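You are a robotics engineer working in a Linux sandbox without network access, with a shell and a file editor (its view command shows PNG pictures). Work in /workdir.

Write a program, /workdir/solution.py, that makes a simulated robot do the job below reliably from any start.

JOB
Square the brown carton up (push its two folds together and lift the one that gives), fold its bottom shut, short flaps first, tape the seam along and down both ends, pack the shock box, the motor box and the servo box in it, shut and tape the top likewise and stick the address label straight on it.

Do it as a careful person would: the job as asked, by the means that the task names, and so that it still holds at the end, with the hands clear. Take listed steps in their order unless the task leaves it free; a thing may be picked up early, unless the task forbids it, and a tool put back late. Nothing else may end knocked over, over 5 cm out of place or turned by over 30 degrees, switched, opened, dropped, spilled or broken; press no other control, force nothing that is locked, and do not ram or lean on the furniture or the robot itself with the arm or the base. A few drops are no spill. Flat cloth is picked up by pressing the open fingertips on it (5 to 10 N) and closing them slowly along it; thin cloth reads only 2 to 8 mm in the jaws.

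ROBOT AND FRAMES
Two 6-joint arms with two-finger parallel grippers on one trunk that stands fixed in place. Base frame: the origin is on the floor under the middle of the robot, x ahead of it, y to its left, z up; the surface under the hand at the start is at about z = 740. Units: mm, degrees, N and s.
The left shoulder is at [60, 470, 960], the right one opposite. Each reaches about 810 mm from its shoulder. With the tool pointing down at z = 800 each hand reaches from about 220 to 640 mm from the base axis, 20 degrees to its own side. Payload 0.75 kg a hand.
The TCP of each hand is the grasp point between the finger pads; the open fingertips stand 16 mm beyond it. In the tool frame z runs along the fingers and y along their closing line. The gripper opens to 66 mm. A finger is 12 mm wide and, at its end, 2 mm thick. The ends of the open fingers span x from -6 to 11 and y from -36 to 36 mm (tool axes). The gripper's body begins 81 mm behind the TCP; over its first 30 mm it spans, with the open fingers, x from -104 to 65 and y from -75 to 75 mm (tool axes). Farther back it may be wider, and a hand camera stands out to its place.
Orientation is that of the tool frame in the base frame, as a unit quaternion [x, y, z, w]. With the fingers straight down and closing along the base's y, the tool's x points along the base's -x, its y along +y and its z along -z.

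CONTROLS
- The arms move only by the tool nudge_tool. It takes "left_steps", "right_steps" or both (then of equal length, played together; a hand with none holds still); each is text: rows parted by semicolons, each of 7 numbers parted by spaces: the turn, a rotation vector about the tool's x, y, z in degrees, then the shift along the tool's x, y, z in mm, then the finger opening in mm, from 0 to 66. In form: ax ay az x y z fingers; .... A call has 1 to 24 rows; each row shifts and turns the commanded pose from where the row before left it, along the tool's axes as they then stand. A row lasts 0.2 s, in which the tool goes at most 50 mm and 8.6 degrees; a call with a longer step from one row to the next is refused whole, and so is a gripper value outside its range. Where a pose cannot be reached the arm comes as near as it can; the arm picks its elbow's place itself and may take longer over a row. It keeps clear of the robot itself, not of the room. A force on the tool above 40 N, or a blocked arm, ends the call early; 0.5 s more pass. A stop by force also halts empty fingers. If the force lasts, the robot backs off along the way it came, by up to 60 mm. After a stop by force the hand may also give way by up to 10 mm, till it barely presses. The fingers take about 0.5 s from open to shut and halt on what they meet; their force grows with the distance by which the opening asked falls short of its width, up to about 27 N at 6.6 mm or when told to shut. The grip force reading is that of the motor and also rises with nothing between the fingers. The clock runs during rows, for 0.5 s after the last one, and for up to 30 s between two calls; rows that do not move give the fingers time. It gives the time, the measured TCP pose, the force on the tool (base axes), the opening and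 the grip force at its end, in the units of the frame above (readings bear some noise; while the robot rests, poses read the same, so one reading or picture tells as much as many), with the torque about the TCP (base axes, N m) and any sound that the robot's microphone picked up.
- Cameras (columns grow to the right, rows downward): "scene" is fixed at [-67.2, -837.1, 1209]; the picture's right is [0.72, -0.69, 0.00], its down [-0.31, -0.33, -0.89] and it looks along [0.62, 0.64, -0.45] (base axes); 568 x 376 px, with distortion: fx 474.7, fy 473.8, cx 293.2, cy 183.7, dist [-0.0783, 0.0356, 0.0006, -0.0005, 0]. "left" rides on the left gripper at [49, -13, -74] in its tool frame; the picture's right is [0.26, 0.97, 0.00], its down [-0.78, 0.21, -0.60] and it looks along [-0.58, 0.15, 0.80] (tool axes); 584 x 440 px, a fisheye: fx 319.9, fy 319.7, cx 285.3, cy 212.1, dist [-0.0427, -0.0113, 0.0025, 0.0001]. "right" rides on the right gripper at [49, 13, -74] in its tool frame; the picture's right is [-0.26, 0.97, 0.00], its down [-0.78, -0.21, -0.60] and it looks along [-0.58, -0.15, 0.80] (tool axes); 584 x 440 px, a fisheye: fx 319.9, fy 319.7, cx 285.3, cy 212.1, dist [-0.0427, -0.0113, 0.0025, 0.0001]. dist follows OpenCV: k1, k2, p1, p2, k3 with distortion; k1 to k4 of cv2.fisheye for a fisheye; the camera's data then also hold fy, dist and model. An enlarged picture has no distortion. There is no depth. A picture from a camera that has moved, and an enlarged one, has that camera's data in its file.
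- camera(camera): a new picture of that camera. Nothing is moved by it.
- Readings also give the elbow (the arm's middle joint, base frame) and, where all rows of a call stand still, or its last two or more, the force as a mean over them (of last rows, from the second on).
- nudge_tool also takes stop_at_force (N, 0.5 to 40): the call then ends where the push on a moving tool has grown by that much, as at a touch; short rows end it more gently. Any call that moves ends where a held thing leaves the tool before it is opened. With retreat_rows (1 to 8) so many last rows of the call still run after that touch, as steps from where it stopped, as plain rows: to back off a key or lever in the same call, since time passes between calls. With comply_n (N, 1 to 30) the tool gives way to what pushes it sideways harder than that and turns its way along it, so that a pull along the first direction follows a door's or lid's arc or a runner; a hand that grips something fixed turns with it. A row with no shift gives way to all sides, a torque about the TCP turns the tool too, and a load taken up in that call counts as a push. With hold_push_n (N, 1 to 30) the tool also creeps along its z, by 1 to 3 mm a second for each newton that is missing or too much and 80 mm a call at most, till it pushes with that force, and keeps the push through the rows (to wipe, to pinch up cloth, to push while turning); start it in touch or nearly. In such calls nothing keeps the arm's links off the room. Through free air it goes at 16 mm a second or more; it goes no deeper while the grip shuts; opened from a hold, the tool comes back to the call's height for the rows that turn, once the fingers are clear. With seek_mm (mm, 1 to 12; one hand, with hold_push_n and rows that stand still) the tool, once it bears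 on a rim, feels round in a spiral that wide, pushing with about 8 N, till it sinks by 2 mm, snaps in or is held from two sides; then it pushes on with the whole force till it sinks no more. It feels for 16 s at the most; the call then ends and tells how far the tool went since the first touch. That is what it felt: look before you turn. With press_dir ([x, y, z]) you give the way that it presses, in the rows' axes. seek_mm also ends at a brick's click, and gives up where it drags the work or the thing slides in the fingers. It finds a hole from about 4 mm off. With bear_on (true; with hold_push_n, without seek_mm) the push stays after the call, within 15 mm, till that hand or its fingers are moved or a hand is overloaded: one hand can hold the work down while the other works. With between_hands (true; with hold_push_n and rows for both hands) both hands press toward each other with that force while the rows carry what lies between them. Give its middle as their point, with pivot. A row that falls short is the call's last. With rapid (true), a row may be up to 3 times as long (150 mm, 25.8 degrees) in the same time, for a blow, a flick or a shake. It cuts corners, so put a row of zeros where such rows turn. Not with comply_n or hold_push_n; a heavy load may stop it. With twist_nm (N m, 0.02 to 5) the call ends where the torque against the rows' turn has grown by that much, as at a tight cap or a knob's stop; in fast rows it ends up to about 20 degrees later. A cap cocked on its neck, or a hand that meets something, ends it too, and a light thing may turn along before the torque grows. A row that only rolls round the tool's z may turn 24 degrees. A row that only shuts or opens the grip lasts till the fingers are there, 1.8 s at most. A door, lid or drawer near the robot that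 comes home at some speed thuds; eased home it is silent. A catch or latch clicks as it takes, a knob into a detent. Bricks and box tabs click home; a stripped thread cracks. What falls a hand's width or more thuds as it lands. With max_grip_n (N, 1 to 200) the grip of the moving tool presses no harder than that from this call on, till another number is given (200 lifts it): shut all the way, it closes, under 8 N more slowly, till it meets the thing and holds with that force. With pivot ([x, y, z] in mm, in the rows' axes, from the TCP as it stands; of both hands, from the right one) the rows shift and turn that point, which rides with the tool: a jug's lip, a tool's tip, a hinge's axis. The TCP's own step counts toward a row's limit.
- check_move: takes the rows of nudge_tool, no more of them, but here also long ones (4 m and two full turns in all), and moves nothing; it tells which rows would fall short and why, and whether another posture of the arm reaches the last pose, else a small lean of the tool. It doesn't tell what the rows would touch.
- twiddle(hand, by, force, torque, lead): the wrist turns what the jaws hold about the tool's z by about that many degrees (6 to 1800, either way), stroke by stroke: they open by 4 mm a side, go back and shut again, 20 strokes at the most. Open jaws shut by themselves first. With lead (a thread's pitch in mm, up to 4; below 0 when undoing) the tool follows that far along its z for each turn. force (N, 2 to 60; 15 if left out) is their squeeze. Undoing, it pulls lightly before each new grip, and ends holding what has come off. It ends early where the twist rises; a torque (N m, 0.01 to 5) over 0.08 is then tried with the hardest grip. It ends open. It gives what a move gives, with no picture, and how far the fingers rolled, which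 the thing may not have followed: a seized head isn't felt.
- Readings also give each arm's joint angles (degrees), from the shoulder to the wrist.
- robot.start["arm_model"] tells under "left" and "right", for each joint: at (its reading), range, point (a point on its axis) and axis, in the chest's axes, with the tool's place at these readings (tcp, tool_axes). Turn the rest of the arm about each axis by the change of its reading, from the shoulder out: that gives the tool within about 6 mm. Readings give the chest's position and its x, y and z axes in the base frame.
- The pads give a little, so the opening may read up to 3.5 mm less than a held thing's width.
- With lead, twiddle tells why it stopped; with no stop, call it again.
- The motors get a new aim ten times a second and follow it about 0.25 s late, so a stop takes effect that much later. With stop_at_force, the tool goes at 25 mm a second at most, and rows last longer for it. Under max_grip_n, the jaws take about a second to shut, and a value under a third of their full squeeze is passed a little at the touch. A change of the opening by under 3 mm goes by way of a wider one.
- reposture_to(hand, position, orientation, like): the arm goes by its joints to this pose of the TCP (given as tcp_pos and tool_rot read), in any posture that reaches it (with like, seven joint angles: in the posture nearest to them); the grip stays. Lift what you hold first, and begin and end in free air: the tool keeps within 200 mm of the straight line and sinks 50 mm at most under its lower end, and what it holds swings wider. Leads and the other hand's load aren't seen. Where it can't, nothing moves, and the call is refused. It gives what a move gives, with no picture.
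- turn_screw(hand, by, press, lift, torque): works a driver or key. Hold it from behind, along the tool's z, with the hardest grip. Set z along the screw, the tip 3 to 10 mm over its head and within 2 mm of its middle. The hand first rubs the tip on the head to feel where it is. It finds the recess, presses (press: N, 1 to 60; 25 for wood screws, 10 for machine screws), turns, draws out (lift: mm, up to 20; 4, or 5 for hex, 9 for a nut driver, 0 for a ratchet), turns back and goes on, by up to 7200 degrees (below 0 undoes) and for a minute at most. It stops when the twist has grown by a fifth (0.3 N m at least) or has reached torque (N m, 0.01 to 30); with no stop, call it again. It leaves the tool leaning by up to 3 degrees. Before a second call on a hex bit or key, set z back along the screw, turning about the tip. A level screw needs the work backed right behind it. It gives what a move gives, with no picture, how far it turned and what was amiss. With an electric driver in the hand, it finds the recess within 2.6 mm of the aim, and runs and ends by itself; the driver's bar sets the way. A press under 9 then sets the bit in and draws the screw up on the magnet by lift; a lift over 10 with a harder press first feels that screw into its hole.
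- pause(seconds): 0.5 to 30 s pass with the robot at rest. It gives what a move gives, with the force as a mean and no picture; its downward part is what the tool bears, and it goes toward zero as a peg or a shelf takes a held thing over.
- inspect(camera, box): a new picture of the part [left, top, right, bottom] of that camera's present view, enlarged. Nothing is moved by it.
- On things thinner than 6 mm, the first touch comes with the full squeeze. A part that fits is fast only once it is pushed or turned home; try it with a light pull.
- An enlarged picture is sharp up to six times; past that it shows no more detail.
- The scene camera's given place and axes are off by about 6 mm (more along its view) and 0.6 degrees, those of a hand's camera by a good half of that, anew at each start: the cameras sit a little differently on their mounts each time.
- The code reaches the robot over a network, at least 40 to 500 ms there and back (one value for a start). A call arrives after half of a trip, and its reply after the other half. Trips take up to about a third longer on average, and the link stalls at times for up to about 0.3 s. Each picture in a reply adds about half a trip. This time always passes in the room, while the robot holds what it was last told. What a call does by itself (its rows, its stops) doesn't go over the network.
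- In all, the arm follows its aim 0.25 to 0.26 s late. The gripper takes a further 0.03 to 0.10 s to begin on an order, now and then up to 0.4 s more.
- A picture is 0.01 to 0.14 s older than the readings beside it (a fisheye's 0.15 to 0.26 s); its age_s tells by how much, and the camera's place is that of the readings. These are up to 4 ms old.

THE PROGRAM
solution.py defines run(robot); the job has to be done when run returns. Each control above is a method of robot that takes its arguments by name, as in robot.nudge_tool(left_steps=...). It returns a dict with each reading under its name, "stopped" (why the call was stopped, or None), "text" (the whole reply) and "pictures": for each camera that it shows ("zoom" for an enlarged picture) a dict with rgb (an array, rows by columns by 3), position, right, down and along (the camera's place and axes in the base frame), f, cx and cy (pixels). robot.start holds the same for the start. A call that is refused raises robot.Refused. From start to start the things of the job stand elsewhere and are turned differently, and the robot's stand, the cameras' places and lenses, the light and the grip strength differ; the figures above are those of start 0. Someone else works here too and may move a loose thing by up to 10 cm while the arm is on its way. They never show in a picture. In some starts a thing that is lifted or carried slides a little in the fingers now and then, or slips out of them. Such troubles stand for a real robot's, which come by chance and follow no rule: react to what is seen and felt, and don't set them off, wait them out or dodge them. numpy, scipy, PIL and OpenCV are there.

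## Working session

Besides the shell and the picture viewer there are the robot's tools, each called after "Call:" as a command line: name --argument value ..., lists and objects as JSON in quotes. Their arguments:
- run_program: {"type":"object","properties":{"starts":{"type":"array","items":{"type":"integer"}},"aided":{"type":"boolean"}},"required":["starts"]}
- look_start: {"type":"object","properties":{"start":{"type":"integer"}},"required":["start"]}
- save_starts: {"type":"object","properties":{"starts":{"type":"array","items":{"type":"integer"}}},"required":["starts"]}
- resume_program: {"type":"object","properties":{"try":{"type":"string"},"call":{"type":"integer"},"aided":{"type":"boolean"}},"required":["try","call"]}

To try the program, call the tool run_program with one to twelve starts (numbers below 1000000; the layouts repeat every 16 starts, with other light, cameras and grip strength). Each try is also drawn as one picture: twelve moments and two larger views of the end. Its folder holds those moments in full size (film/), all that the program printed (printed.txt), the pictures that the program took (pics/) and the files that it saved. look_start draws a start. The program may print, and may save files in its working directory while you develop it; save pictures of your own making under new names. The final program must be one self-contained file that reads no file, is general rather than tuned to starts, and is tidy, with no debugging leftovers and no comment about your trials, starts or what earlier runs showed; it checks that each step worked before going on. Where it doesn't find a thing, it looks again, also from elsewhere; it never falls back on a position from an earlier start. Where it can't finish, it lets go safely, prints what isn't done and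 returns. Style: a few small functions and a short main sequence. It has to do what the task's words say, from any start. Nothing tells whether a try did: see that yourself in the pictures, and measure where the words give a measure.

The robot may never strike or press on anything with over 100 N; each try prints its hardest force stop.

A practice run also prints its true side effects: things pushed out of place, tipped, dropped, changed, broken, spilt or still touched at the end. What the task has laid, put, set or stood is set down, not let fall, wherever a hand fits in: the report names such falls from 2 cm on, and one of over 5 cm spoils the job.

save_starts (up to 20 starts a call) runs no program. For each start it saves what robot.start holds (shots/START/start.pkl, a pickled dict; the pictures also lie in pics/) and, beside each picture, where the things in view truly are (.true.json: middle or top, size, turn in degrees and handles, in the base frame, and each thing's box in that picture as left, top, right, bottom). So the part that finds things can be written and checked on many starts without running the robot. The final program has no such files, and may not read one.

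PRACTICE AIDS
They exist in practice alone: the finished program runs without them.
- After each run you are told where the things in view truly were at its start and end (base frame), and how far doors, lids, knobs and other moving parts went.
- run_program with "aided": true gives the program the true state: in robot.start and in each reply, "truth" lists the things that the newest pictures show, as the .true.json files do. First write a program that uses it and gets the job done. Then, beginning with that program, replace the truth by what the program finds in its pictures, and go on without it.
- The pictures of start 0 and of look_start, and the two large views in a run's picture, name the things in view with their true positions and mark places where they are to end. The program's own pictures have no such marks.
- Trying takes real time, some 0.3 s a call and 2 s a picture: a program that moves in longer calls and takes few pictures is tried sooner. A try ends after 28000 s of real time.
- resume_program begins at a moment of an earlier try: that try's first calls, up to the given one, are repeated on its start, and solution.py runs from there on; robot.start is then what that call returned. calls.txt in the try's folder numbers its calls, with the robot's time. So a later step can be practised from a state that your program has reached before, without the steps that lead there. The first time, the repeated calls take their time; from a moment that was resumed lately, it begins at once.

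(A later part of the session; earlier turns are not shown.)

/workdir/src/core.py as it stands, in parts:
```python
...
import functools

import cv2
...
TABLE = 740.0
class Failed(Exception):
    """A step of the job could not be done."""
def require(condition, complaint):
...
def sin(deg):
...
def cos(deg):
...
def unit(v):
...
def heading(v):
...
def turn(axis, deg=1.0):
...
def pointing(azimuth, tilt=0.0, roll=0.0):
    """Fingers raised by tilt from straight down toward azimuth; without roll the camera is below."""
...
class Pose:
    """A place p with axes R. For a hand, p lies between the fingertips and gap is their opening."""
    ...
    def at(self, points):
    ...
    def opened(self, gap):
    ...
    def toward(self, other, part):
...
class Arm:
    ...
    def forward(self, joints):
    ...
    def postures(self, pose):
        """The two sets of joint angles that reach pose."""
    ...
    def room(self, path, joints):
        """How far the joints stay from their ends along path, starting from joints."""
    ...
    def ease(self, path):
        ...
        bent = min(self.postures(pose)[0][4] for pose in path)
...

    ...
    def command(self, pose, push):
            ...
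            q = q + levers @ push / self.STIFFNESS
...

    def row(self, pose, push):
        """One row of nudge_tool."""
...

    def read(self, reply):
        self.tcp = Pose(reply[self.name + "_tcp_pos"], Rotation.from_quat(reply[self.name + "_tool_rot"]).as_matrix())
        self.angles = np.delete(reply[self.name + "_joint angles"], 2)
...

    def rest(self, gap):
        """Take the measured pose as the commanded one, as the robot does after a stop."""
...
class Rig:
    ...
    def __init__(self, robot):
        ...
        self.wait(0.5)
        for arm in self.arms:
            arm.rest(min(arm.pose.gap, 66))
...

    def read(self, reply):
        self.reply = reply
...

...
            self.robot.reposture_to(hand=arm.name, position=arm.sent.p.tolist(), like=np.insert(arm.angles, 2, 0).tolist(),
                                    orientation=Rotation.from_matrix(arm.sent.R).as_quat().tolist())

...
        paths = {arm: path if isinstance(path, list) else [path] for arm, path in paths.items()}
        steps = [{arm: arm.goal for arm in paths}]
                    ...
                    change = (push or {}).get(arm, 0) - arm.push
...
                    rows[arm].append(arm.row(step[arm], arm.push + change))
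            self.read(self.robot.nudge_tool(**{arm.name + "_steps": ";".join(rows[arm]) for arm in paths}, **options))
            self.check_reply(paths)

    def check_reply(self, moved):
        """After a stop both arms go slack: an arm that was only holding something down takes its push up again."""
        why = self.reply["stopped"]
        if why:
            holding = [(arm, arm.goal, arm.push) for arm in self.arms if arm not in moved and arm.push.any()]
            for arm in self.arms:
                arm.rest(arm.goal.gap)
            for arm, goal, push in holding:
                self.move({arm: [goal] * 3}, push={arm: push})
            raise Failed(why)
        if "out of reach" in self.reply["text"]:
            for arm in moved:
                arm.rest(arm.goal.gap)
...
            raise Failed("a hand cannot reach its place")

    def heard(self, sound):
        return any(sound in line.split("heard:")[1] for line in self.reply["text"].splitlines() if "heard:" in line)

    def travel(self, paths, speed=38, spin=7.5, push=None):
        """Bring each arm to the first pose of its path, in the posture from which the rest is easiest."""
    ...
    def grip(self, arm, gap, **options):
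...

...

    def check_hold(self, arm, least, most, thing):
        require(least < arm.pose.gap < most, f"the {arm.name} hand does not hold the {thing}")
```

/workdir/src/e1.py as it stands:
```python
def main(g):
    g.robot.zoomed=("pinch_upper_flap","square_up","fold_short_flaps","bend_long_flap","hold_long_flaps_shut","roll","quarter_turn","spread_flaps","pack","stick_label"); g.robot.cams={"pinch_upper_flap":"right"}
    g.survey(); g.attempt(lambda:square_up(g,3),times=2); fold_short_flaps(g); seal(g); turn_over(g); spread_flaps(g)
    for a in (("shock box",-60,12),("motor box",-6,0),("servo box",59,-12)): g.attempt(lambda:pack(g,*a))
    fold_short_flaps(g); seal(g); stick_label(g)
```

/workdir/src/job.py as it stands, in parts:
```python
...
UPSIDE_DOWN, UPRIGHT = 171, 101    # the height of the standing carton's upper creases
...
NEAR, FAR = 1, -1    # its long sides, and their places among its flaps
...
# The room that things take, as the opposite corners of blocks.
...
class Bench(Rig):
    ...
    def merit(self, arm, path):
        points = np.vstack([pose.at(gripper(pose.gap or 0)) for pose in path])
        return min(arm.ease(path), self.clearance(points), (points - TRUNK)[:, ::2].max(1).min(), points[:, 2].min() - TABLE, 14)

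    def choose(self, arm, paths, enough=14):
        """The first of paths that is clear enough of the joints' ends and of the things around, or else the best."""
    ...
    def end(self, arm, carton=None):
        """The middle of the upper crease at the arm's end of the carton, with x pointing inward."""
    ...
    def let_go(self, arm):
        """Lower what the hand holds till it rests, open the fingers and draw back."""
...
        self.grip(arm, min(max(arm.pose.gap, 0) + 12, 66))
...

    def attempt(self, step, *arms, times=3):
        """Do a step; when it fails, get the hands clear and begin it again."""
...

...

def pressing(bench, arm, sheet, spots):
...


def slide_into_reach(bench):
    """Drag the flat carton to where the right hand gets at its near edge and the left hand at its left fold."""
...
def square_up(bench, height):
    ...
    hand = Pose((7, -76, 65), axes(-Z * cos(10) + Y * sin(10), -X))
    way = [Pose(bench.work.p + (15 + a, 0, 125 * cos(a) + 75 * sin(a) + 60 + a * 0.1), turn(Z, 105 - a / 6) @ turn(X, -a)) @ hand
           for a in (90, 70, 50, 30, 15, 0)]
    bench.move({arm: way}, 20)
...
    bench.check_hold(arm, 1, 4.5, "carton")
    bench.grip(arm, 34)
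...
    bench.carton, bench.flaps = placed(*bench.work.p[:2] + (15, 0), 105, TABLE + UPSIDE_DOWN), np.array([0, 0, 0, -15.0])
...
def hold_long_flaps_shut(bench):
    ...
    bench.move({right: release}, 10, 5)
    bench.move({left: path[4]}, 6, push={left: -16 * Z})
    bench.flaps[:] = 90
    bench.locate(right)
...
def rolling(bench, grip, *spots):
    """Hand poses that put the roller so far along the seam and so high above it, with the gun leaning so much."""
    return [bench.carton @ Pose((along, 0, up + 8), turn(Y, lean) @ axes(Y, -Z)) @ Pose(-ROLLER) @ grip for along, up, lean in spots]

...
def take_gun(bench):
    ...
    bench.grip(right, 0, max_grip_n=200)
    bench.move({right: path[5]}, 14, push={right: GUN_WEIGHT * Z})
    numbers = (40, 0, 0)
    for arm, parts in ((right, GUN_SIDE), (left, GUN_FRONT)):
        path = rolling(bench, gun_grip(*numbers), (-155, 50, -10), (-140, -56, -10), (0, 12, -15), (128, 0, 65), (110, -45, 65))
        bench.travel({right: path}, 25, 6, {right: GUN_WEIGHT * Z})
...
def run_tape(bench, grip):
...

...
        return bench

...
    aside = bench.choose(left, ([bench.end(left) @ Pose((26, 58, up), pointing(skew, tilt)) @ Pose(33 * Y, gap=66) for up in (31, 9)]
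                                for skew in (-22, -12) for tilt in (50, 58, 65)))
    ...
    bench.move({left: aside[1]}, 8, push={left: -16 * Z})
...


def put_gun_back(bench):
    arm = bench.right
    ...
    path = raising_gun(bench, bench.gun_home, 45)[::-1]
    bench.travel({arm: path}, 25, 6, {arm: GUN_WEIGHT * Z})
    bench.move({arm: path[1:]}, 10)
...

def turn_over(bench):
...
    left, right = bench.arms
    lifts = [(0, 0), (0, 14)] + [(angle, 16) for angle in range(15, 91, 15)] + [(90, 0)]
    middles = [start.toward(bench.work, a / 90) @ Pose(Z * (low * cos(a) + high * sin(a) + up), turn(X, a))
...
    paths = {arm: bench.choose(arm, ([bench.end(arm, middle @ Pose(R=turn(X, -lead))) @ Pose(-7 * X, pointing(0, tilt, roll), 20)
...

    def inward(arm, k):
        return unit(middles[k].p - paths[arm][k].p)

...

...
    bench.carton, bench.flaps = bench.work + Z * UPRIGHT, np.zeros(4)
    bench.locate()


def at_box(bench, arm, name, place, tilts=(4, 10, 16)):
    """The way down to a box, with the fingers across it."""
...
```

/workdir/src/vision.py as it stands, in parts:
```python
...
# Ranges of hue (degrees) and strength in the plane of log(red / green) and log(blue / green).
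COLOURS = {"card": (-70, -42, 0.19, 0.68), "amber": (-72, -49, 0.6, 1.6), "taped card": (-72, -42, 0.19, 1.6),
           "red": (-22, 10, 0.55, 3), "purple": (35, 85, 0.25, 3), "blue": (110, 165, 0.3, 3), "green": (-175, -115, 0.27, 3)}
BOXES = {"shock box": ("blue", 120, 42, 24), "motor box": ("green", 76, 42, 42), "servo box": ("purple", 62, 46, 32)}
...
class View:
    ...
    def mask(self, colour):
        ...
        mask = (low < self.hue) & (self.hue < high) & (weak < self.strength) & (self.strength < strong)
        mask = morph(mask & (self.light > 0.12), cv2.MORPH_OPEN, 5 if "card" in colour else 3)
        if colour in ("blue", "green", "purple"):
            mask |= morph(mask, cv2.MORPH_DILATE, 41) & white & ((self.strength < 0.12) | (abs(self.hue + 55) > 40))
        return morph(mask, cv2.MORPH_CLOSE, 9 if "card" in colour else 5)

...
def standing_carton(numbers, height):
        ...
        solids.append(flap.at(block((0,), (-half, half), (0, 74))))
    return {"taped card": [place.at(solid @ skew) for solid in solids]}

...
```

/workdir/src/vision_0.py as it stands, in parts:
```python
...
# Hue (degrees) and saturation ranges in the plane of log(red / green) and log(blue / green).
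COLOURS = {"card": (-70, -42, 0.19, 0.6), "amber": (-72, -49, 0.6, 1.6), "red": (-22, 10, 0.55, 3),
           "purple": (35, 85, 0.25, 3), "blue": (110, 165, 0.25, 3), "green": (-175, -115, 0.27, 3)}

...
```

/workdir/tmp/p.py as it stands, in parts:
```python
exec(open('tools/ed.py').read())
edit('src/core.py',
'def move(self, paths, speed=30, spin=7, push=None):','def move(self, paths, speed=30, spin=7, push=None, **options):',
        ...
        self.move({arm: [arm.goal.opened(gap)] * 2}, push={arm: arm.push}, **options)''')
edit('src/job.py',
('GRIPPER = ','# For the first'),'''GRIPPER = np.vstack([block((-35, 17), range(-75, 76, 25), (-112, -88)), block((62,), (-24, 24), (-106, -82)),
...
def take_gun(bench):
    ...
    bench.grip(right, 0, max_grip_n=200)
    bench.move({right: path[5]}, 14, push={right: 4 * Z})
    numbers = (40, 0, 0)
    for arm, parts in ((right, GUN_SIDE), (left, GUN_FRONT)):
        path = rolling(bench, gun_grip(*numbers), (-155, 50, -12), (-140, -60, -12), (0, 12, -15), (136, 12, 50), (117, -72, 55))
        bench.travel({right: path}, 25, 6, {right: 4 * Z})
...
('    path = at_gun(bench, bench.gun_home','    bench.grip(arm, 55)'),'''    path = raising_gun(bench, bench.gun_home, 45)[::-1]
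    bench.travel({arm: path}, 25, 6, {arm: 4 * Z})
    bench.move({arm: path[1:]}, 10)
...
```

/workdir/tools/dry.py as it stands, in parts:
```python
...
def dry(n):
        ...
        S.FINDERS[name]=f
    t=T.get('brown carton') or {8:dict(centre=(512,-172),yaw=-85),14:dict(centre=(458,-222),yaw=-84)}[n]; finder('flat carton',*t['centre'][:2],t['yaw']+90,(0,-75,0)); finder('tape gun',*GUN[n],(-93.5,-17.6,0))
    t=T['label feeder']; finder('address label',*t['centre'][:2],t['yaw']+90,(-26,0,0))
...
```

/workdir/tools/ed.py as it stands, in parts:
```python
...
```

View /workdir/tmp/m.jpg

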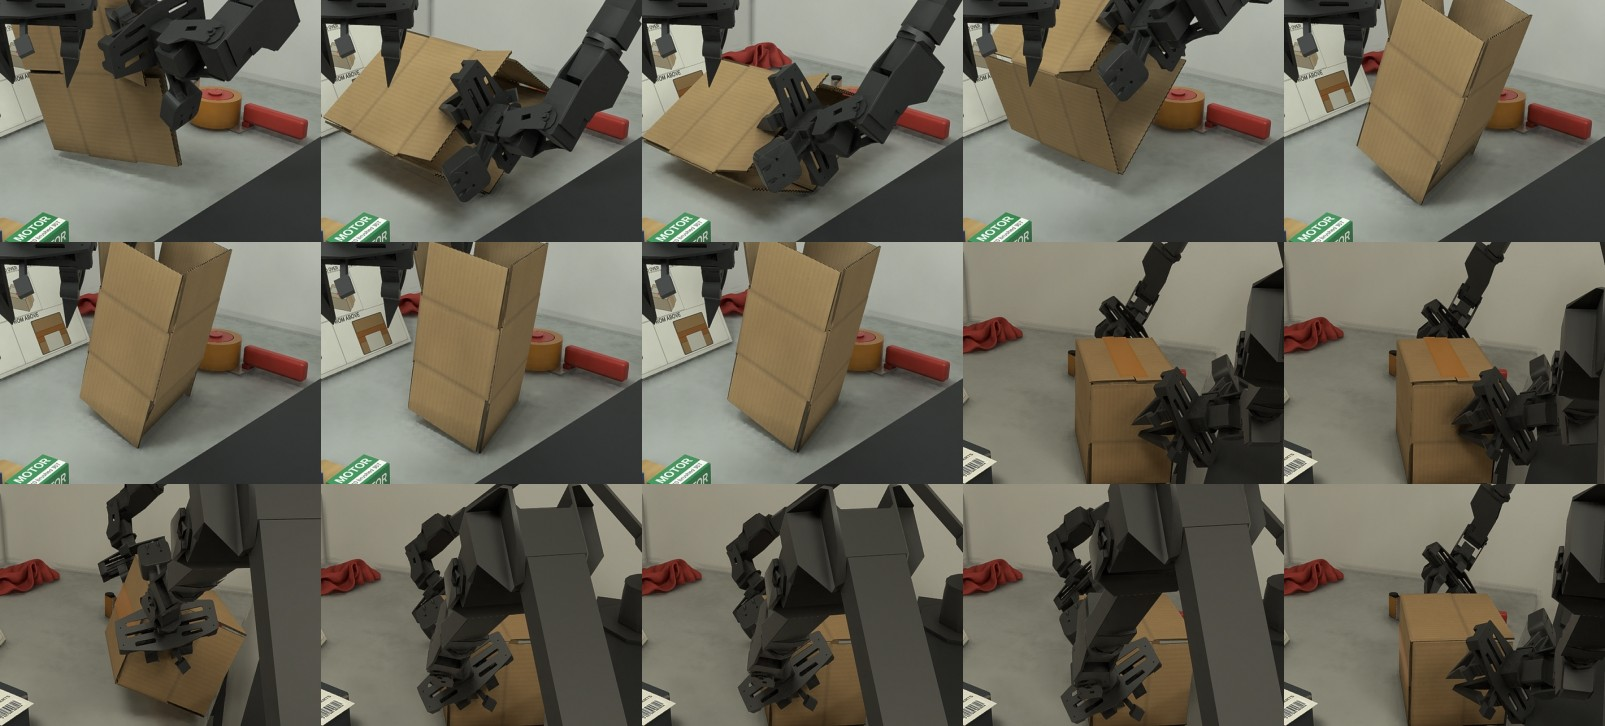

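```bash
cd /workdir && python3 - <<'E'
import sys; sys.path.insert(0,'tools')
from ed import edit
edit('src/core.py',
"""        return min(bent / 2 + 4, max(self.room(path, q) for q in self.postures(path[0])))""",
"""        folded = min(map(self.stretch, path)) / 5 - 27
        return min(bent / 2 + 4, folded, max(self.room(path, q) for q in self.postures(path[0])))""",
"""        return self.forward(q + friction * self.drag - sag - self.offsets).opened(pose.gap)""",
"""        q = q + friction * self.drag - sag - self.offsets
        beyond = max(q[1] + 0.5 - self.LIMITS[1, 1], 0)    # the elbow does what the shoulder cannot
        return self.forward(q + beyond * np.array([0, -1, 1.7, 0, 0, 0])).opened(pose.gap)""",
("        for arm in self.arms:\n            self.reset(arm, min","    def read(self, reply):\n        self.reply"),
"""        for arm in self.arms:
            arm.rest(min(arm.pose.gap, 66))
            self.agree(arm)

""",
("    def reset(self, arm, gap):","        paths = {arm: path if"),
'''    def agree(self, arm):
        """Make the robot's commanded pose the one that further rows are reckoned from."""
        with contextlib.suppress(self.robot.Refused):
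            self.robot.reposture_to(hand=arm.name, position=arm.sent.p.tolist(), like=np.insert(arm.angles, 2, 0).tolist(),
                                    orientation=Rotation.from_matrix(arm.sent.R).as_quat().tolist())

    def move(self, paths, speed=30, spin=7, push=None, build=3, **options):
        """Play the arms' paths together and build up each arm's push, at so many mm, degrees and newtons a row."""
''',
"max(3 / (np.linalg","max(build / (np.linalg",
"            self.check_reply(paths)\n","            self.check_reply(paths)\n",
("    def check_reply(self, moved):","    def heard("),
'''    def check_reply(self, moved):
        """After a stop both arms go slack: an arm that was only holding something down takes its push up again."""
        why = self.reply["stopped"]
        if why:
            holding = [(arm, arm.goal, arm.push) for arm in self.arms if arm not in moved and arm.push.any()]
            for arm in self.arms:
                arm.rest(arm.goal.gap)
            for arm, goal, push in holding:
                self.move({arm: [goal] * 3}, push={arm: push})
            raise Failed(why)
        if "out of reach" in self.reply["text"]:
            for arm in moved:
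                arm.rest(arm.goal.gap)
                arm.row(arm.goal, arm.push)
                self.agree(arm)
            raise Failed("a hand cannot reach its place")

''',
"    def check_hold(self",'''    def set_down(self, arm, lowest):
        """Lower the hand till it no longer follows."""
        lags = [arm.pose.p[2] - arm.goal.p[2] + 3]
        while lags[-1] < min(lags) + 4 and arm.goal.p[2] > lowest:
            self.move({arm: [arm.goal + Z * -6] * 2}, push={arm: arm.push})
            lags.append(arm.pose.p[2] - arm.goal.p[2])

    def check_hold(self''',
"import functools\n","import contextlib\nimport functools\n")
edit('src/vision.py',
'"amber": (-72, -49, 0.6, 1.6), "red": (-22, 10, 0.55, 3),\n           ','"amber": (-72, -49, 0.6, 1.6), "taped card": (-72, -42, 0.19, 1.6),\n           "red": (-22, 10, 0.55, 3), ',
'5 if colour == "card" else 3','5 if "card" in colour else 3','9 if colour == "card" else 5','9 if "card" in colour else 5',
'return {"card": [place.at(solid @ skew)','return {"taped card": [place.at(solid @ skew)')
edit('src/job.py',
"TRUNK = 165, 0, 835    # the upper front edge of the robot's trunk","TRUNK = 178, 0, 840    # just off the upper front edge of the robot's trunk",
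"(points - TRUNK)[:, ::2].max(1).min(), 14)","(points - TRUNK)[:, ::2].max(1).min(), points[:, 2].min() - TABLE, 14)",
("        while arm.goal.gap == 0 and","    def attempt("),
'''        if arm.goal.gap == 0 and arm.pose.gap > 1.5:
            self.set_down(arm, TABLE + 12)
        self.grip(arm, min(max(arm.pose.gap, 0) + 12, 66))
        outs = [arm.goal + (Z * 20 - arm.goal.R[:, 2] * back) for back in (45, 15, -10)]
        self.move({arm: self.choose(arm, ([out, out + Z * rise] for rise in (120, 70, 20) for out in outs), 5)}, 15)
        self.agree(arm)

''',
("def pressing(","def slide_into_reach"),
'''def pressing(bench, arm, sheet, spots):
    """A pose in which the fingertips, as wide apart as can be, press on one of these spots of the flat carton."""
    return bench.choose(arm, ([Pose(spot, pointing(heading(spot - arm.shoulder) + skew, tilt), gap)] for gap in (66, 24)
                              for spot in sheet.at(spots) for tilt in (0, 20, 32, 41, 47) for skew in (0, 20, -20)), 5)[0]


''',
"+ 40 + a * 0.3)","+ 60 + a * 0.1)",
"    bench.move({arm: way[-1] + Z * -38}, 5)\n","    bench.set_down(arm, TABLE + 185)\n",
"    bench.move({arm: way[-1] + Z * 50}, 20)","    bench.move({arm: way[-1] + Z * 40}, 20)",
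"(along, 0, up + 5)","(along, 0, up + 8)",
"(-155, 50, -12), (-140, -60, -12), (0, 12, -15), (136, 12, 50), (117, -72, 55))","(-155, 50, -10), (-140, -56, -10), (0, 12, -15), (128, 0, 65), (110, -45, 65))",
("    def roll(speed, push, *spots):","    aside = bench.choose"),
'''    def roll(speed, ahead, down, *spots):
        push = bench.carton.R @ (ahead, 0, GUN_WEIGHT - down)
        bench.move({right: rolling(bench, grip, *spots)}, speed, 4, {right: push}, build=0.5)
        return bench

    roll(15, 0, 0, (-150, 45, -10), (-145, -56, -10))
    roll(6, 1, 0, (-120, -56, -10))
    force = next((n for n in (3, 4.5, 6, 7.5) if roll(5, n, 0, *[(-120, -56, -10)] * 3).heard("rip")), 0)
    require(force, "the tape does not take on the carton")
    roll(5, force + 1.5, -2, *[(-120, -54, -10)] * 3)
    roll(5, force + 1.5, -2, (-120, -2, -10))
    roll(3, 1, 6, (-116, 8, -13), (-100, 10, -16))
    roll(6, 1, 6, (0, 10, -15))
''',
"push={left: -12 * Z})\n    roll(6, (0, 0, -2), (60","push={left: -16 * Z})\n    roll(6, (0, 0, -2), (60",
("    roll(6, (0, 0, -2), (60","def put_gun_back"),
'''    roll(6, 2, 6, (50, 10, 5), (100, 10, 45))
    roll(4, 0, 3, (127, 10, 60))
    roll(4, 0, 0, (129, 0, 65))
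    roll(2, -7, 0, (118, -2, 65))
    roll(4, -7, 0, (118, -44, 65))
    cut = any(roll(5, -6, 0, (118, -44, lean)).heard("snap") for lean in (50, 42, 35, 28, 21))
    roll(6, 0, 0, (160, -40, 35))
    roll(20, 0, 0, (160, 45, 25), (0, 60, 0), (-180, 80, -10))
    require(cut, "the tape was not cut cleanly")


''',
"NEAR, FAR = 1","GUN_WEIGHT = 4\nNEAR, FAR = 1",
("def quarter_turn(","def at_box"),
'''def turn_over(bench):
    """Squeeze the carton's ends between the hands and roll it away from the robot, a quarter turn at a time."""
    left, right = bench.arms
    lifts = [(0, 0), (0, 14)] + [(angle, 16) for angle in range(15, 91, 15)] + [(90, 0)]
    middles = [start.toward(bench.work, a / 90) @ Pose(Z * (low * cos(a) + high * sin(a) + up), turn(X, a))
               for start, low, high in ((bench.carton + Z * -UPSIDE_DOWN, 112, 77), (bench.work, 77, 67)) for a, up in lifts]
    paths = {arm: bench.choose(arm, ([bench.end(arm, middle @ Pose(R=turn(X, -lead))) @ Pose(-7 * X, pointing(0, tilt, roll), 20)
                                      for middle in middles] for lead in (48, 55, 41) for tilt in tilts))
             for arm, roll, tilts in ((left, 0, (35, 45, 55, 62)), (right, 180, (47, 40, 54)))}

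    def inward(arm, k):
        return unit(middles[k].p - paths[arm][k].p)

    def apart(out, *ks):
        return {arm: [path[k] + -out * inward(arm, k) for k in ks] for arm, path in paths.items()}

    bench.travel({arm: [way[0] + Z * 90] + paths[arm] for arm, way in apart(50, 0).items()})
    for ks, approach in ((range(9), ()), (range(9, 18), (7, 6, 5, 4, 11, 10))):
        bench.move(apart(24, *approach, ks[0]), 15)
        bench.move(apart(0, ks[0]), 5)
        bench.move(apart(0, *[ks[0]] * 3, *ks), 8, 4, {arm: 9 * inward(arm, 4) for arm in paths})
        bench.move(apart(0, *[ks[-1]] * 3))
        bench.move(apart(28, ks[-1]), 12)
    bench.move({arm: arm.goal + Z * 60 for arm in paths}, 15)
    bench.travel({arm: [way[0] + Z * 100] for arm, way in apart(40, 4).items()})
    bench.carton, bench.flaps = bench.work + Z * UPRIGHT, np.zeros(4)
    bench.locate()


''')
s=open('src/job.py').read().replace("push={right: 4 * Z}","push={right: GUN_WEIGHT * Z}").replace("{right: 4 * Z}","{right: GUN_WEIGHT * Z}").replace("{arm: 4 * Z}","{arm: GUN_WEIGHT * Z}"); open('src/job.py','w').write(s)
import pickle
for e in pickle.load(open('runs/056_start6/log.pkl','rb'))[0]:
    if 76<e[0]<90: print(e[0],[(t['centre'],t['yaw'],t.get('tilt')) for t in e[3].get('truth',[]) if t['name']=='brown carton'],end=';')
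E
python3 tools/mk.py e1.py && GAM=50 timeout 500 python3 tools/dry.py | cut -c1-260 | grep -v "^pack:" | head -50
```

```text
77 [];78 [([341.0, -200.0, 854.0], -75.0, 70)];79 [];80 [([352.0, -198.0, 858.0], -74.0, 77)];81 [];82 [([341.0, -198.0, 865.0], -71.0, 82)];83 [];84 [([334.0, -200.0, 863.0], -71.0, 77)];85 [];86 [];87 [];88 [([383.0, -185.0, 866.0], -74.0, 90)];89 [([383.0, -185.0, 866.0], -74.0, 90)];0:W-267,1157s,465  1:W-225,1136s,452  2:W-225,1143s,453  3:W-278,1103s,439  4:W-225,1151s,455  5:W-262,1135s,452  6:W-210,1150s,452  7:W-230,1151s,455  8:W-225,1148s,455  9:W-193,1148s,451  10:W-225,1150s,456  11:W-270,1104s,440  12:W-261,1137s,454  13:W-253,1
travel:293 look_round:634 survey:641 None | L/JUMP=[ 54 2 123 35 2 -59]@all;
turn_over:1025 0 | L/merit=0:3 1:3;
turn_over:1037 911 | L/rail/platform=0:3 1:3; R/housing/gun=3:5 13:7; R/rail/gun=11:4; L/JUMP=[ 69 38 83 33 -6 -29]@15;
turn_over:1038 911 | L/rail/platform=0:5 1:5;
stick_label:1114 0 | L/merit=0:0 15:1;
turn_over:1041 911 | R/housing/gun=3:4 13:7; L/rail/motor=5:2 15:6;
travel:293 find:659 stick_label:1111 841 | L/JUMP=[ 47 13 89 -74 4 -62]@4,10;
roll:971 run_tape:987 seal:1010 911 | R/STRETCH=6:606 9:606;
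roll:971 run_tape:988 seal:1010 911 | R/STRETCH=6:606 9:606;
roll:971 run_tape:989 seal:1010 911 | R/STRETCH=6:606 9:606;
roll:971 run_tape:990 seal:1010 911 | R/STRETCH=6:605 9:606;
raising_gun:939 put_gun_back:1000 0 | R/merit=6:3 9:3;
roll:971 run_tape:988 seal:1010 841 | R/STRETCH=6:605 9:606;
square_up:792 None | R/STRETCH=9:606;
travel:293 locate:677 square_up:794 911 | R/STRETCH=9:605;
roll:971 run_tape:991 seal:1010 911 | R/STRETCH=9:606;
roll:971 run_tape:987 seal:1010 841 | R/STRETCH=9:606;
roll:971 run_tape:989 seal:1010 841 | R/STRETCH=9:606;
roll:971 run_tape:990 seal:1010 841 | R/STRETCH=9:605; R/LIMIT=[ 86 69 22 -72 110 16]@9;
roll:971 run_tape:991 seal:1010 841 | R/LIMIT=[ 86 69 19 -70 109 20]@9;
pressing:717 pinch_upper_flap:742 0 | L/merit=15:0;
pinch_upper:751 square_up:772 None | L/finger/motor=15:1; L/LIMIT=[ 69 69 42 -39 30 53]@15;
pinch_upper:752 square_up:772 None | L/LIMIT=[ 69 69 46 -38 31 53]@15; L/finger/motor=15:1;
pinch_upper:764 square_up:772 None | L/LIMIT=[ 69 69 45 -38 31 53]@15; L/finger/motor=15:1;
turn_over:1039 911 | L/JUMP=[ 67 43 75 -21 -3 30]@15; L/rail/motor=15:5;
turn_over:1040 911 | L/rail/motor=15:5;
stick_label:1128 841 | L/LIMIT=[ 56 68 51 71 -37 33]@15;
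```

```bash
cd /workdir && wc -l src/*.py tools/*.py && cat src/core.py
```

```text
   308 src/core.py
    67 src/dbg.py
     5 src/e1.py
    31 src/e1_025.py
    39 src/e1_026.py
    14 src/e1_027.py
    22 src/e1_031.py
    30 src/e1_033.py
    16 src/e1_034.py
    25 src/e1_037.py
    29 src/e1_038.py
    26 src/e1_039.py
    19 src/e1_041.py
    19 src/e1_042.py
    18 src/e1_043.py
    69 src/e1_044.py
    69 src/e1_046.py
    66 src/e1_047.py
    58 src/e1_048.py
    67 src/e1_050.py
     6 src/e2.py
    25 src/e_sq.py
   575 src/job.py
   167 src/lib0.py
   255 src/vision.py
    78 src/vision_0.py
    27 tools/cam0.py
    31 tools/cam1.py
    35 tools/cam2.py
    27 tools/cam3.py
    40 tools/cam4.py
    46 tools/cam5.py
    14 tools/chroma.py
    57 tools/data.py
   104 tools/dry.py
     8 tools/ed.py
     2 tools/gam.py
    19 tools/gun.py
    10 tools/jerr.py
     8 tools/mk.py
    83 tools/mk_old.py
    12 tools/mont.py
    22 tools/ortho.py
    23 tools/seam.py
    22 tools/stiff.py
    18 tools/t1.py
    17 tools/t2.py
    20 tools/top.py
    21 tools/top2.py
    51 tools/v.py
  2820 total
import contextlib
import functools

import cv2
import numpy as np
from scipy.optimize import least_squares
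from scipy.spatial.transform import Rotation

X, Y, Z = np.eye(3)
TABLE = 740.0


class Failed(Exception):
    """A step of the job could not be done."""


def require(condition, complaint):
    if not condition:
        raise Failed(complaint)


# ---------------------------------------------------------------- geometry

def sin(deg):
    return np.sin(np.radians(deg))


def cos(deg):
    return np.cos(np.radians(deg))


def unit(v):
    return np.asarray(v, float) / np.linalg.norm(v)


def heading(v):
    return np.degrees(np.arctan2(v[1], v[0]))


def wrap(deg, period=360):
    return (deg + period / 2) % period - period / 2


def turn(axis, deg=1.0):
    return Rotation.from_rotvec(np.asarray(axis, float) * deg, degrees=True).as_matrix()


def rotvec(R):
    return Rotation.from_matrix(R).as_rotvec(degrees=True)


def axes(z, x):
    """The orientation with its z along z and its x as near to x as can be."""
    z = unit(z)
    y = unit(np.cross(z, x))
    return np.column_stack([np.cross(y, z), y, z])


def pointing(azimuth, tilt=0.0, roll=0.0):
    """Fingers raised by tilt from straight down toward azimuth; without roll the camera is below."""
    return turn(Z, azimuth) @ turn(Y, 180 - tilt) @ turn(Z, roll)


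class Pose:
    """A place p with axes R. For a hand, p lies between the fingertips and gap is their opening."""

    def __init__(self, p=(0, 0, 0), R=np.eye(3), gap=None):
        self.p, self.R, self.gap = np.array(p, float), R, gap

    def __matmul__(self, other):
        return Pose(self.at(other.p), self.R @ other.R, other.gap)

    def __add__(self, shift):
        return Pose(self.p + shift, self.R, self.gap)

    def at(self, points):
        return np.asarray(points, float) @ self.R.T + self.p

    def inverse(self):
        return Pose(-self.p @ self.R, self.R.T)

    def opened(self, gap):
        return Pose(self.p, self.R, gap)

    def toward(self, other, part):
        R = self.R @ turn(rotvec(self.R.T @ other.R), part)
        return Pose(self.p + (other.p - self.p) * part, R, other.gap)

    def rows_to(self, other, speed, spin):
        return max(np.linalg.norm(other.p - self.p) / speed, np.linalg.norm(rotvec(self.R.T @ other.R)) / spin)

    @property
    def yaw(self):
        return heading(self.R[:, 0])


def placed(x, y, yaw, z=TABLE):
    return Pose((x, y, z), turn(Z, yaw))


# ---------------------------------------------------------------- arms

class Arm:
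    """One arm's kinematics, and the commands that make up for its soft joints."""

    UPPER, FORE, HAND = np.array([59.55, 0, 300]), 300.0, np.array([3, 0, 216.0])
    TIP = np.array([3, 0, 16.0])
    FLANGE = np.column_stack([-Z, Y, X])
    LIMITS = np.array([[-175, -104, 30, -165, -105, -175], [175, 70, 178, 165, 126, 175]])
    STIFFNESS = np.array([1.1, 6.0, 4.0, 1.2, 1.1, 0.2])    # N m per degree

    def __init__(self, name, side):
        self.name = name
        self.shoulder = np.array([60, -470 * side, 960.0])
        self.signs = np.array([side, 1, 1, side, 1, side])
        self.drag = np.zeros(6)
        self.push = np.zeros(3)
        self.point = np.zeros(3)    # where the push acts, in the hand's axes
        self.offsets = np.zeros(6)    # true joint angles less their readings
        self.mount = Pose()    # where the camera truly sits, seen from where it is said to
        self.goal = self.sent = self.tcp = self.pose = self.joints = self.angles = self.force = None

    def forward(self, joints):
        q = joints * self.signs
        upper = turn(Z, q[0]) @ turn(Y, q[1])
        fore = upper @ turn(Y, q[2] - 90)
        R = fore @ Rotation.from_euler("XYX", q[3:], degrees=True).as_matrix() @ self.FLANGE
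        return Pose(self.shoulder + upper @ self.UPPER + fore[:, 0] * self.FORE + R @ self.HAND, R)

    def correction(self, angles):
        """Takes a pose on the hand from where it is read, at these joint readings, to where it is."""
        return self.forward(angles + self.offsets) @ self.forward(angles).inverse()

    def wrist(self, pose):
        return pose.at(-self.HAND) - self.shoulder

    def stretch(self, pose):
        return np.linalg.norm(self.wrist(pose))

    def postures(self, pose):
        """The two sets of joint angles that reach pose."""
        w, upper = self.wrist(pose), np.linalg.norm(self.UPPER)
        d = min(np.linalg.norm(w), upper + self.FORE - 0.01)
        bend = np.degrees(np.arccos((d * d - upper ** 2 - self.FORE ** 2) / (2 * upper * self.FORE)))
        rise = np.degrees(np.arcsin(unit(w)[2]) + np.arcsin(self.FORE * sin(bend) / d))
        crook = np.degrees(np.arcsin(self.UPPER[0] / upper))
        arm = [heading(w), 90 - rise - crook, bend + crook]
        fore = turn(Z, arm[0]) @ turn(Y, bend - rise)
        a, b, c = Rotation.from_matrix(fore.T @ pose.R @ self.FLANGE.T).as_euler("XYX", degrees=True)
        return [np.r_[arm, a, b, c] * self.signs, np.r_[arm, wrap(a + 180), -b, wrap(c + 180)] * self.signs]

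    def follow(self, pose, joints):
        """The joint angles for pose that continue from joints."""
        return min((joints + wrap(q - joints) for q in self.postures(pose)), key=lambda q: abs(q - joints).max())

    def margin(self, joints):
        low, high = self.LIMITS + self.offsets
        return min((joints - low).min(), (high - joints).min())

    def room(self, path, joints):
        """How far the joints stay from their ends along path, starting from joints."""
        least = self.margin(joints)
        for a, b in zip(path, path[1:]):
            for part in (0.25, 0.5, 0.75, 1):
                joints = self.follow(a.toward(b, part), joints)
                least = min(least, self.margin(joints))
        return least

    def ease(self, path):
        """How many degrees path stays from the joints' ends and from a straight wrist."""
        bent = min(self.postures(pose)[0][4] for pose in path)
        folded = min(map(self.stretch, path)) / 5 - 27
        return min(bent / 2 + 4, folded, max(self.room(path, q) for q in self.postures(path[0])))

    def way_to(self, path):
        """Poses that lead to path[0] by turning the joints evenly, without the hand dipping on the way."""
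        start = self.joints
        end = max(self.postures(path[0]), key=lambda q: min(self.room(path, q), 6) - abs(q - start).max() / 1000)
        count = 1 + int(max(abs(end - start).max() / 7, np.linalg.norm(path[0].p - self.goal.p) / 33))
        way = []
        for part in np.arange(1, count) / count:
            q = start + (end - start) * part
            for _ in range(3):
                pose = self.forward(q)
                dip = self.goal.toward(path[0], part).p[2] - pose.p[2]
                q[:3] = self.postures(pose + Z * max(dip, 0) * 0.7)[0][:3]
            way.append(self.forward(q).opened(path[0].gap))
        return way + [path[0]]

    def command(self, pose, push):
        """What to send so that the hand comes to pose against sag and friction, pushing with push."""
        q = self.follow(pose, self.joints)
        self.drag = np.clip(self.drag + (q - self.joints) / 0.2, -1, 1)
        self.joints, self.goal, self.push = q, pose, push
        out = np.hypot(*self.wrist(pose)[:2]) / 400
        friction = np.array([0.15, 0.2 + 0.42 * out, 0.3, 0.18, 0.22, 0.05])
        sag = np.array([0, 0.25 + 0.67 * out, 0.35, 0, 0, 0])
        if push.any():
            here = self.forward(q).at(self.point)
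            levers = np.array([self.forward(q + d).at(self.point) - here for d in np.eye(6) * np.degrees(0.001)])
            q = q + levers @ push / self.STIFFNESS
        q = q + friction * self.drag - sag - self.offsets
        beyond = max(q[1] + 0.5 - self.LIMITS[1, 1], 0)    # the elbow does what the shoulder cannot
        return self.forward(q + beyond * np.array([0, -1, 1.7, 0, 0, 0])).opened(pose.gap)

    def row(self, pose, push):
        """One row of nudge_tool."""
        to = self.command(pose, push) @ Pose(-self.TIP)
        to = self.sent.toward(to, 1 / max(1, self.sent.rows_to(to, 49.5, 8.5)))
        step, self.sent = self.sent.inverse() @ to, to
        return " ".join(f"{v:.4f}" for v in (*rotvec(step.R), *step.p, pose.gap))

    def read(self, reply):
        self.tcp = Pose(reply[self.name + "_tcp_pos"], Rotation.from_quat(reply[self.name + "_tool_rot"]).as_matrix())
        self.angles = np.delete(reply[self.name + "_joint angles"], 2)
        self.pose = self.correction(self.angles) @ self.tcp @ Pose(self.TIP, gap=reply[self.name + "_grip_width"])
        self.force = np.array(reply[self.name + "_force"])
        self.joints = self.follow(self.goal or self.pose, self.angles + self.offsets)

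    def rest(self, gap):
        """Take the measured pose as the commanded one, as the robot does after a stop."""
        self.goal, self.sent = self.pose.opened(gap), self.tcp
        self.joints, self.push = self.follow(self.pose, self.angles + self.offsets), np.zeros(3)


class Rig:
    """Moves the two arms along paths of fingertip poses."""

    def __init__(self, robot):
        self.robot = robot
        self.arms = self.left, self.right = Arm("left", -1), Arm("right", 1)
        self.wait(0.5)
        for arm in self.arms:
            arm.rest(min(arm.pose.gap, 66))
            self.agree(arm)

    def read(self, reply):
        self.reply = reply
        for arm in self.arms:
            arm.read(reply)

    def wait(self, seconds):
        self.read(self.robot.pause(seconds=seconds))

    def agree(self, arm):
        """Make the robot's commanded pose the one that further rows are reckoned from."""
        with contextlib.suppress(self.robot.Refused):
            self.robot.reposture_to(hand=arm.name, position=arm.sent.p.tolist(), like=np.insert(arm.angles, 2, 0).tolist(),
                                    orientation=Rotation.from_matrix(arm.sent.R).as_quat().tolist())

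    def move(self, paths, speed=30, spin=7, push=None, build=3, **options):
        """Play the arms' paths together and build up each arm's push, at so many mm, degrees and newtons a row."""
        paths = {arm: path if isinstance(path, list) else [path] for arm, path in paths.items()}
        steps = [{arm: arm.goal for arm in paths}]
        for k in range(max(map(len, paths.values()))):
            here = steps[-1]
            there = {arm: path[min(k, len(path) - 1)] for arm, path in paths.items()}
            there = {arm: to.opened(here[arm].gap) if to.gap is None else to for arm, to in there.items()}
            count = 1 + int(max(here[arm].rows_to(there[arm], speed, spin) for arm in paths))
            steps += [{arm: here[arm].toward(there[arm], (i + 1) / count) for arm in paths} for i in range(count)]
        for first in range(1, len(steps), 24):
            rows = {arm: [] for arm in paths}
            for k, step in enumerate(steps[first:first + 24], first):
                for arm in paths:
                    change = (push or {}).get(arm, 0) - arm.push
                    change *= min(1, max(build / (np.linalg.norm(change) + 1e-9), 1 / (len(steps) - k)))
                    rows[arm].append(arm.row(step[arm], arm.push + change))
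            self.read(self.robot.nudge_tool(**{arm.name + "_steps": ";".join(rows[arm]) for arm in paths}, **options))
            self.check_reply(paths)

    def check_reply(self, moved):
        """After a stop both arms go slack: an arm that was only holding something down takes its push up again."""
        why = self.reply["stopped"]
        if why:
            holding = [(arm, arm.goal, arm.push) for arm in self.arms if arm not in moved and arm.push.any()]
            for arm in self.arms:
                arm.rest(arm.goal.gap)
            for arm, goal, push in holding:
                self.move({arm: [goal] * 3}, push={arm: push})
            raise Failed(why)
        if "out of reach" in self.reply["text"]:
            for arm in moved:
                arm.rest(arm.goal.gap)
                arm.row(arm.goal, arm.push)
                self.agree(arm)
            raise Failed("a hand cannot reach its place")

    def heard(self, sound):
        return any(sound in line.split("heard:")[1] for line in self.reply["text"].splitlines() if "heard:" in line)

    def travel(self, paths, speed=38, spin=7.5, push=None):
        """Bring each arm to the first pose of its path, in the posture from which the rest is easiest."""
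        self.move({arm: arm.way_to(path) for arm, path in paths.items()}, speed, spin, push)

    def grip(self, arm, gap, **options):
        self.move({arm: [arm.goal.opened(gap)] * 2}, push={arm: arm.push}, **options)

    def set_down(self, arm, lowest):
        """Lower the hand till it no longer follows."""
        lags = [arm.pose.p[2] - arm.goal.p[2] + 3]
        while lags[-1] < min(lags) + 4 and arm.goal.p[2] > lowest:
            self.move({arm: [arm.goal + Z * -6] * 2}, push={arm: arm.push})
            lags.append(arm.pose.p[2] - arm.goal.p[2])

    def check_hold(self, arm, least, most, thing):
        require(least < arm.pose.gap < most, f"the {arm.name} hand does not hold the {thing}")
```

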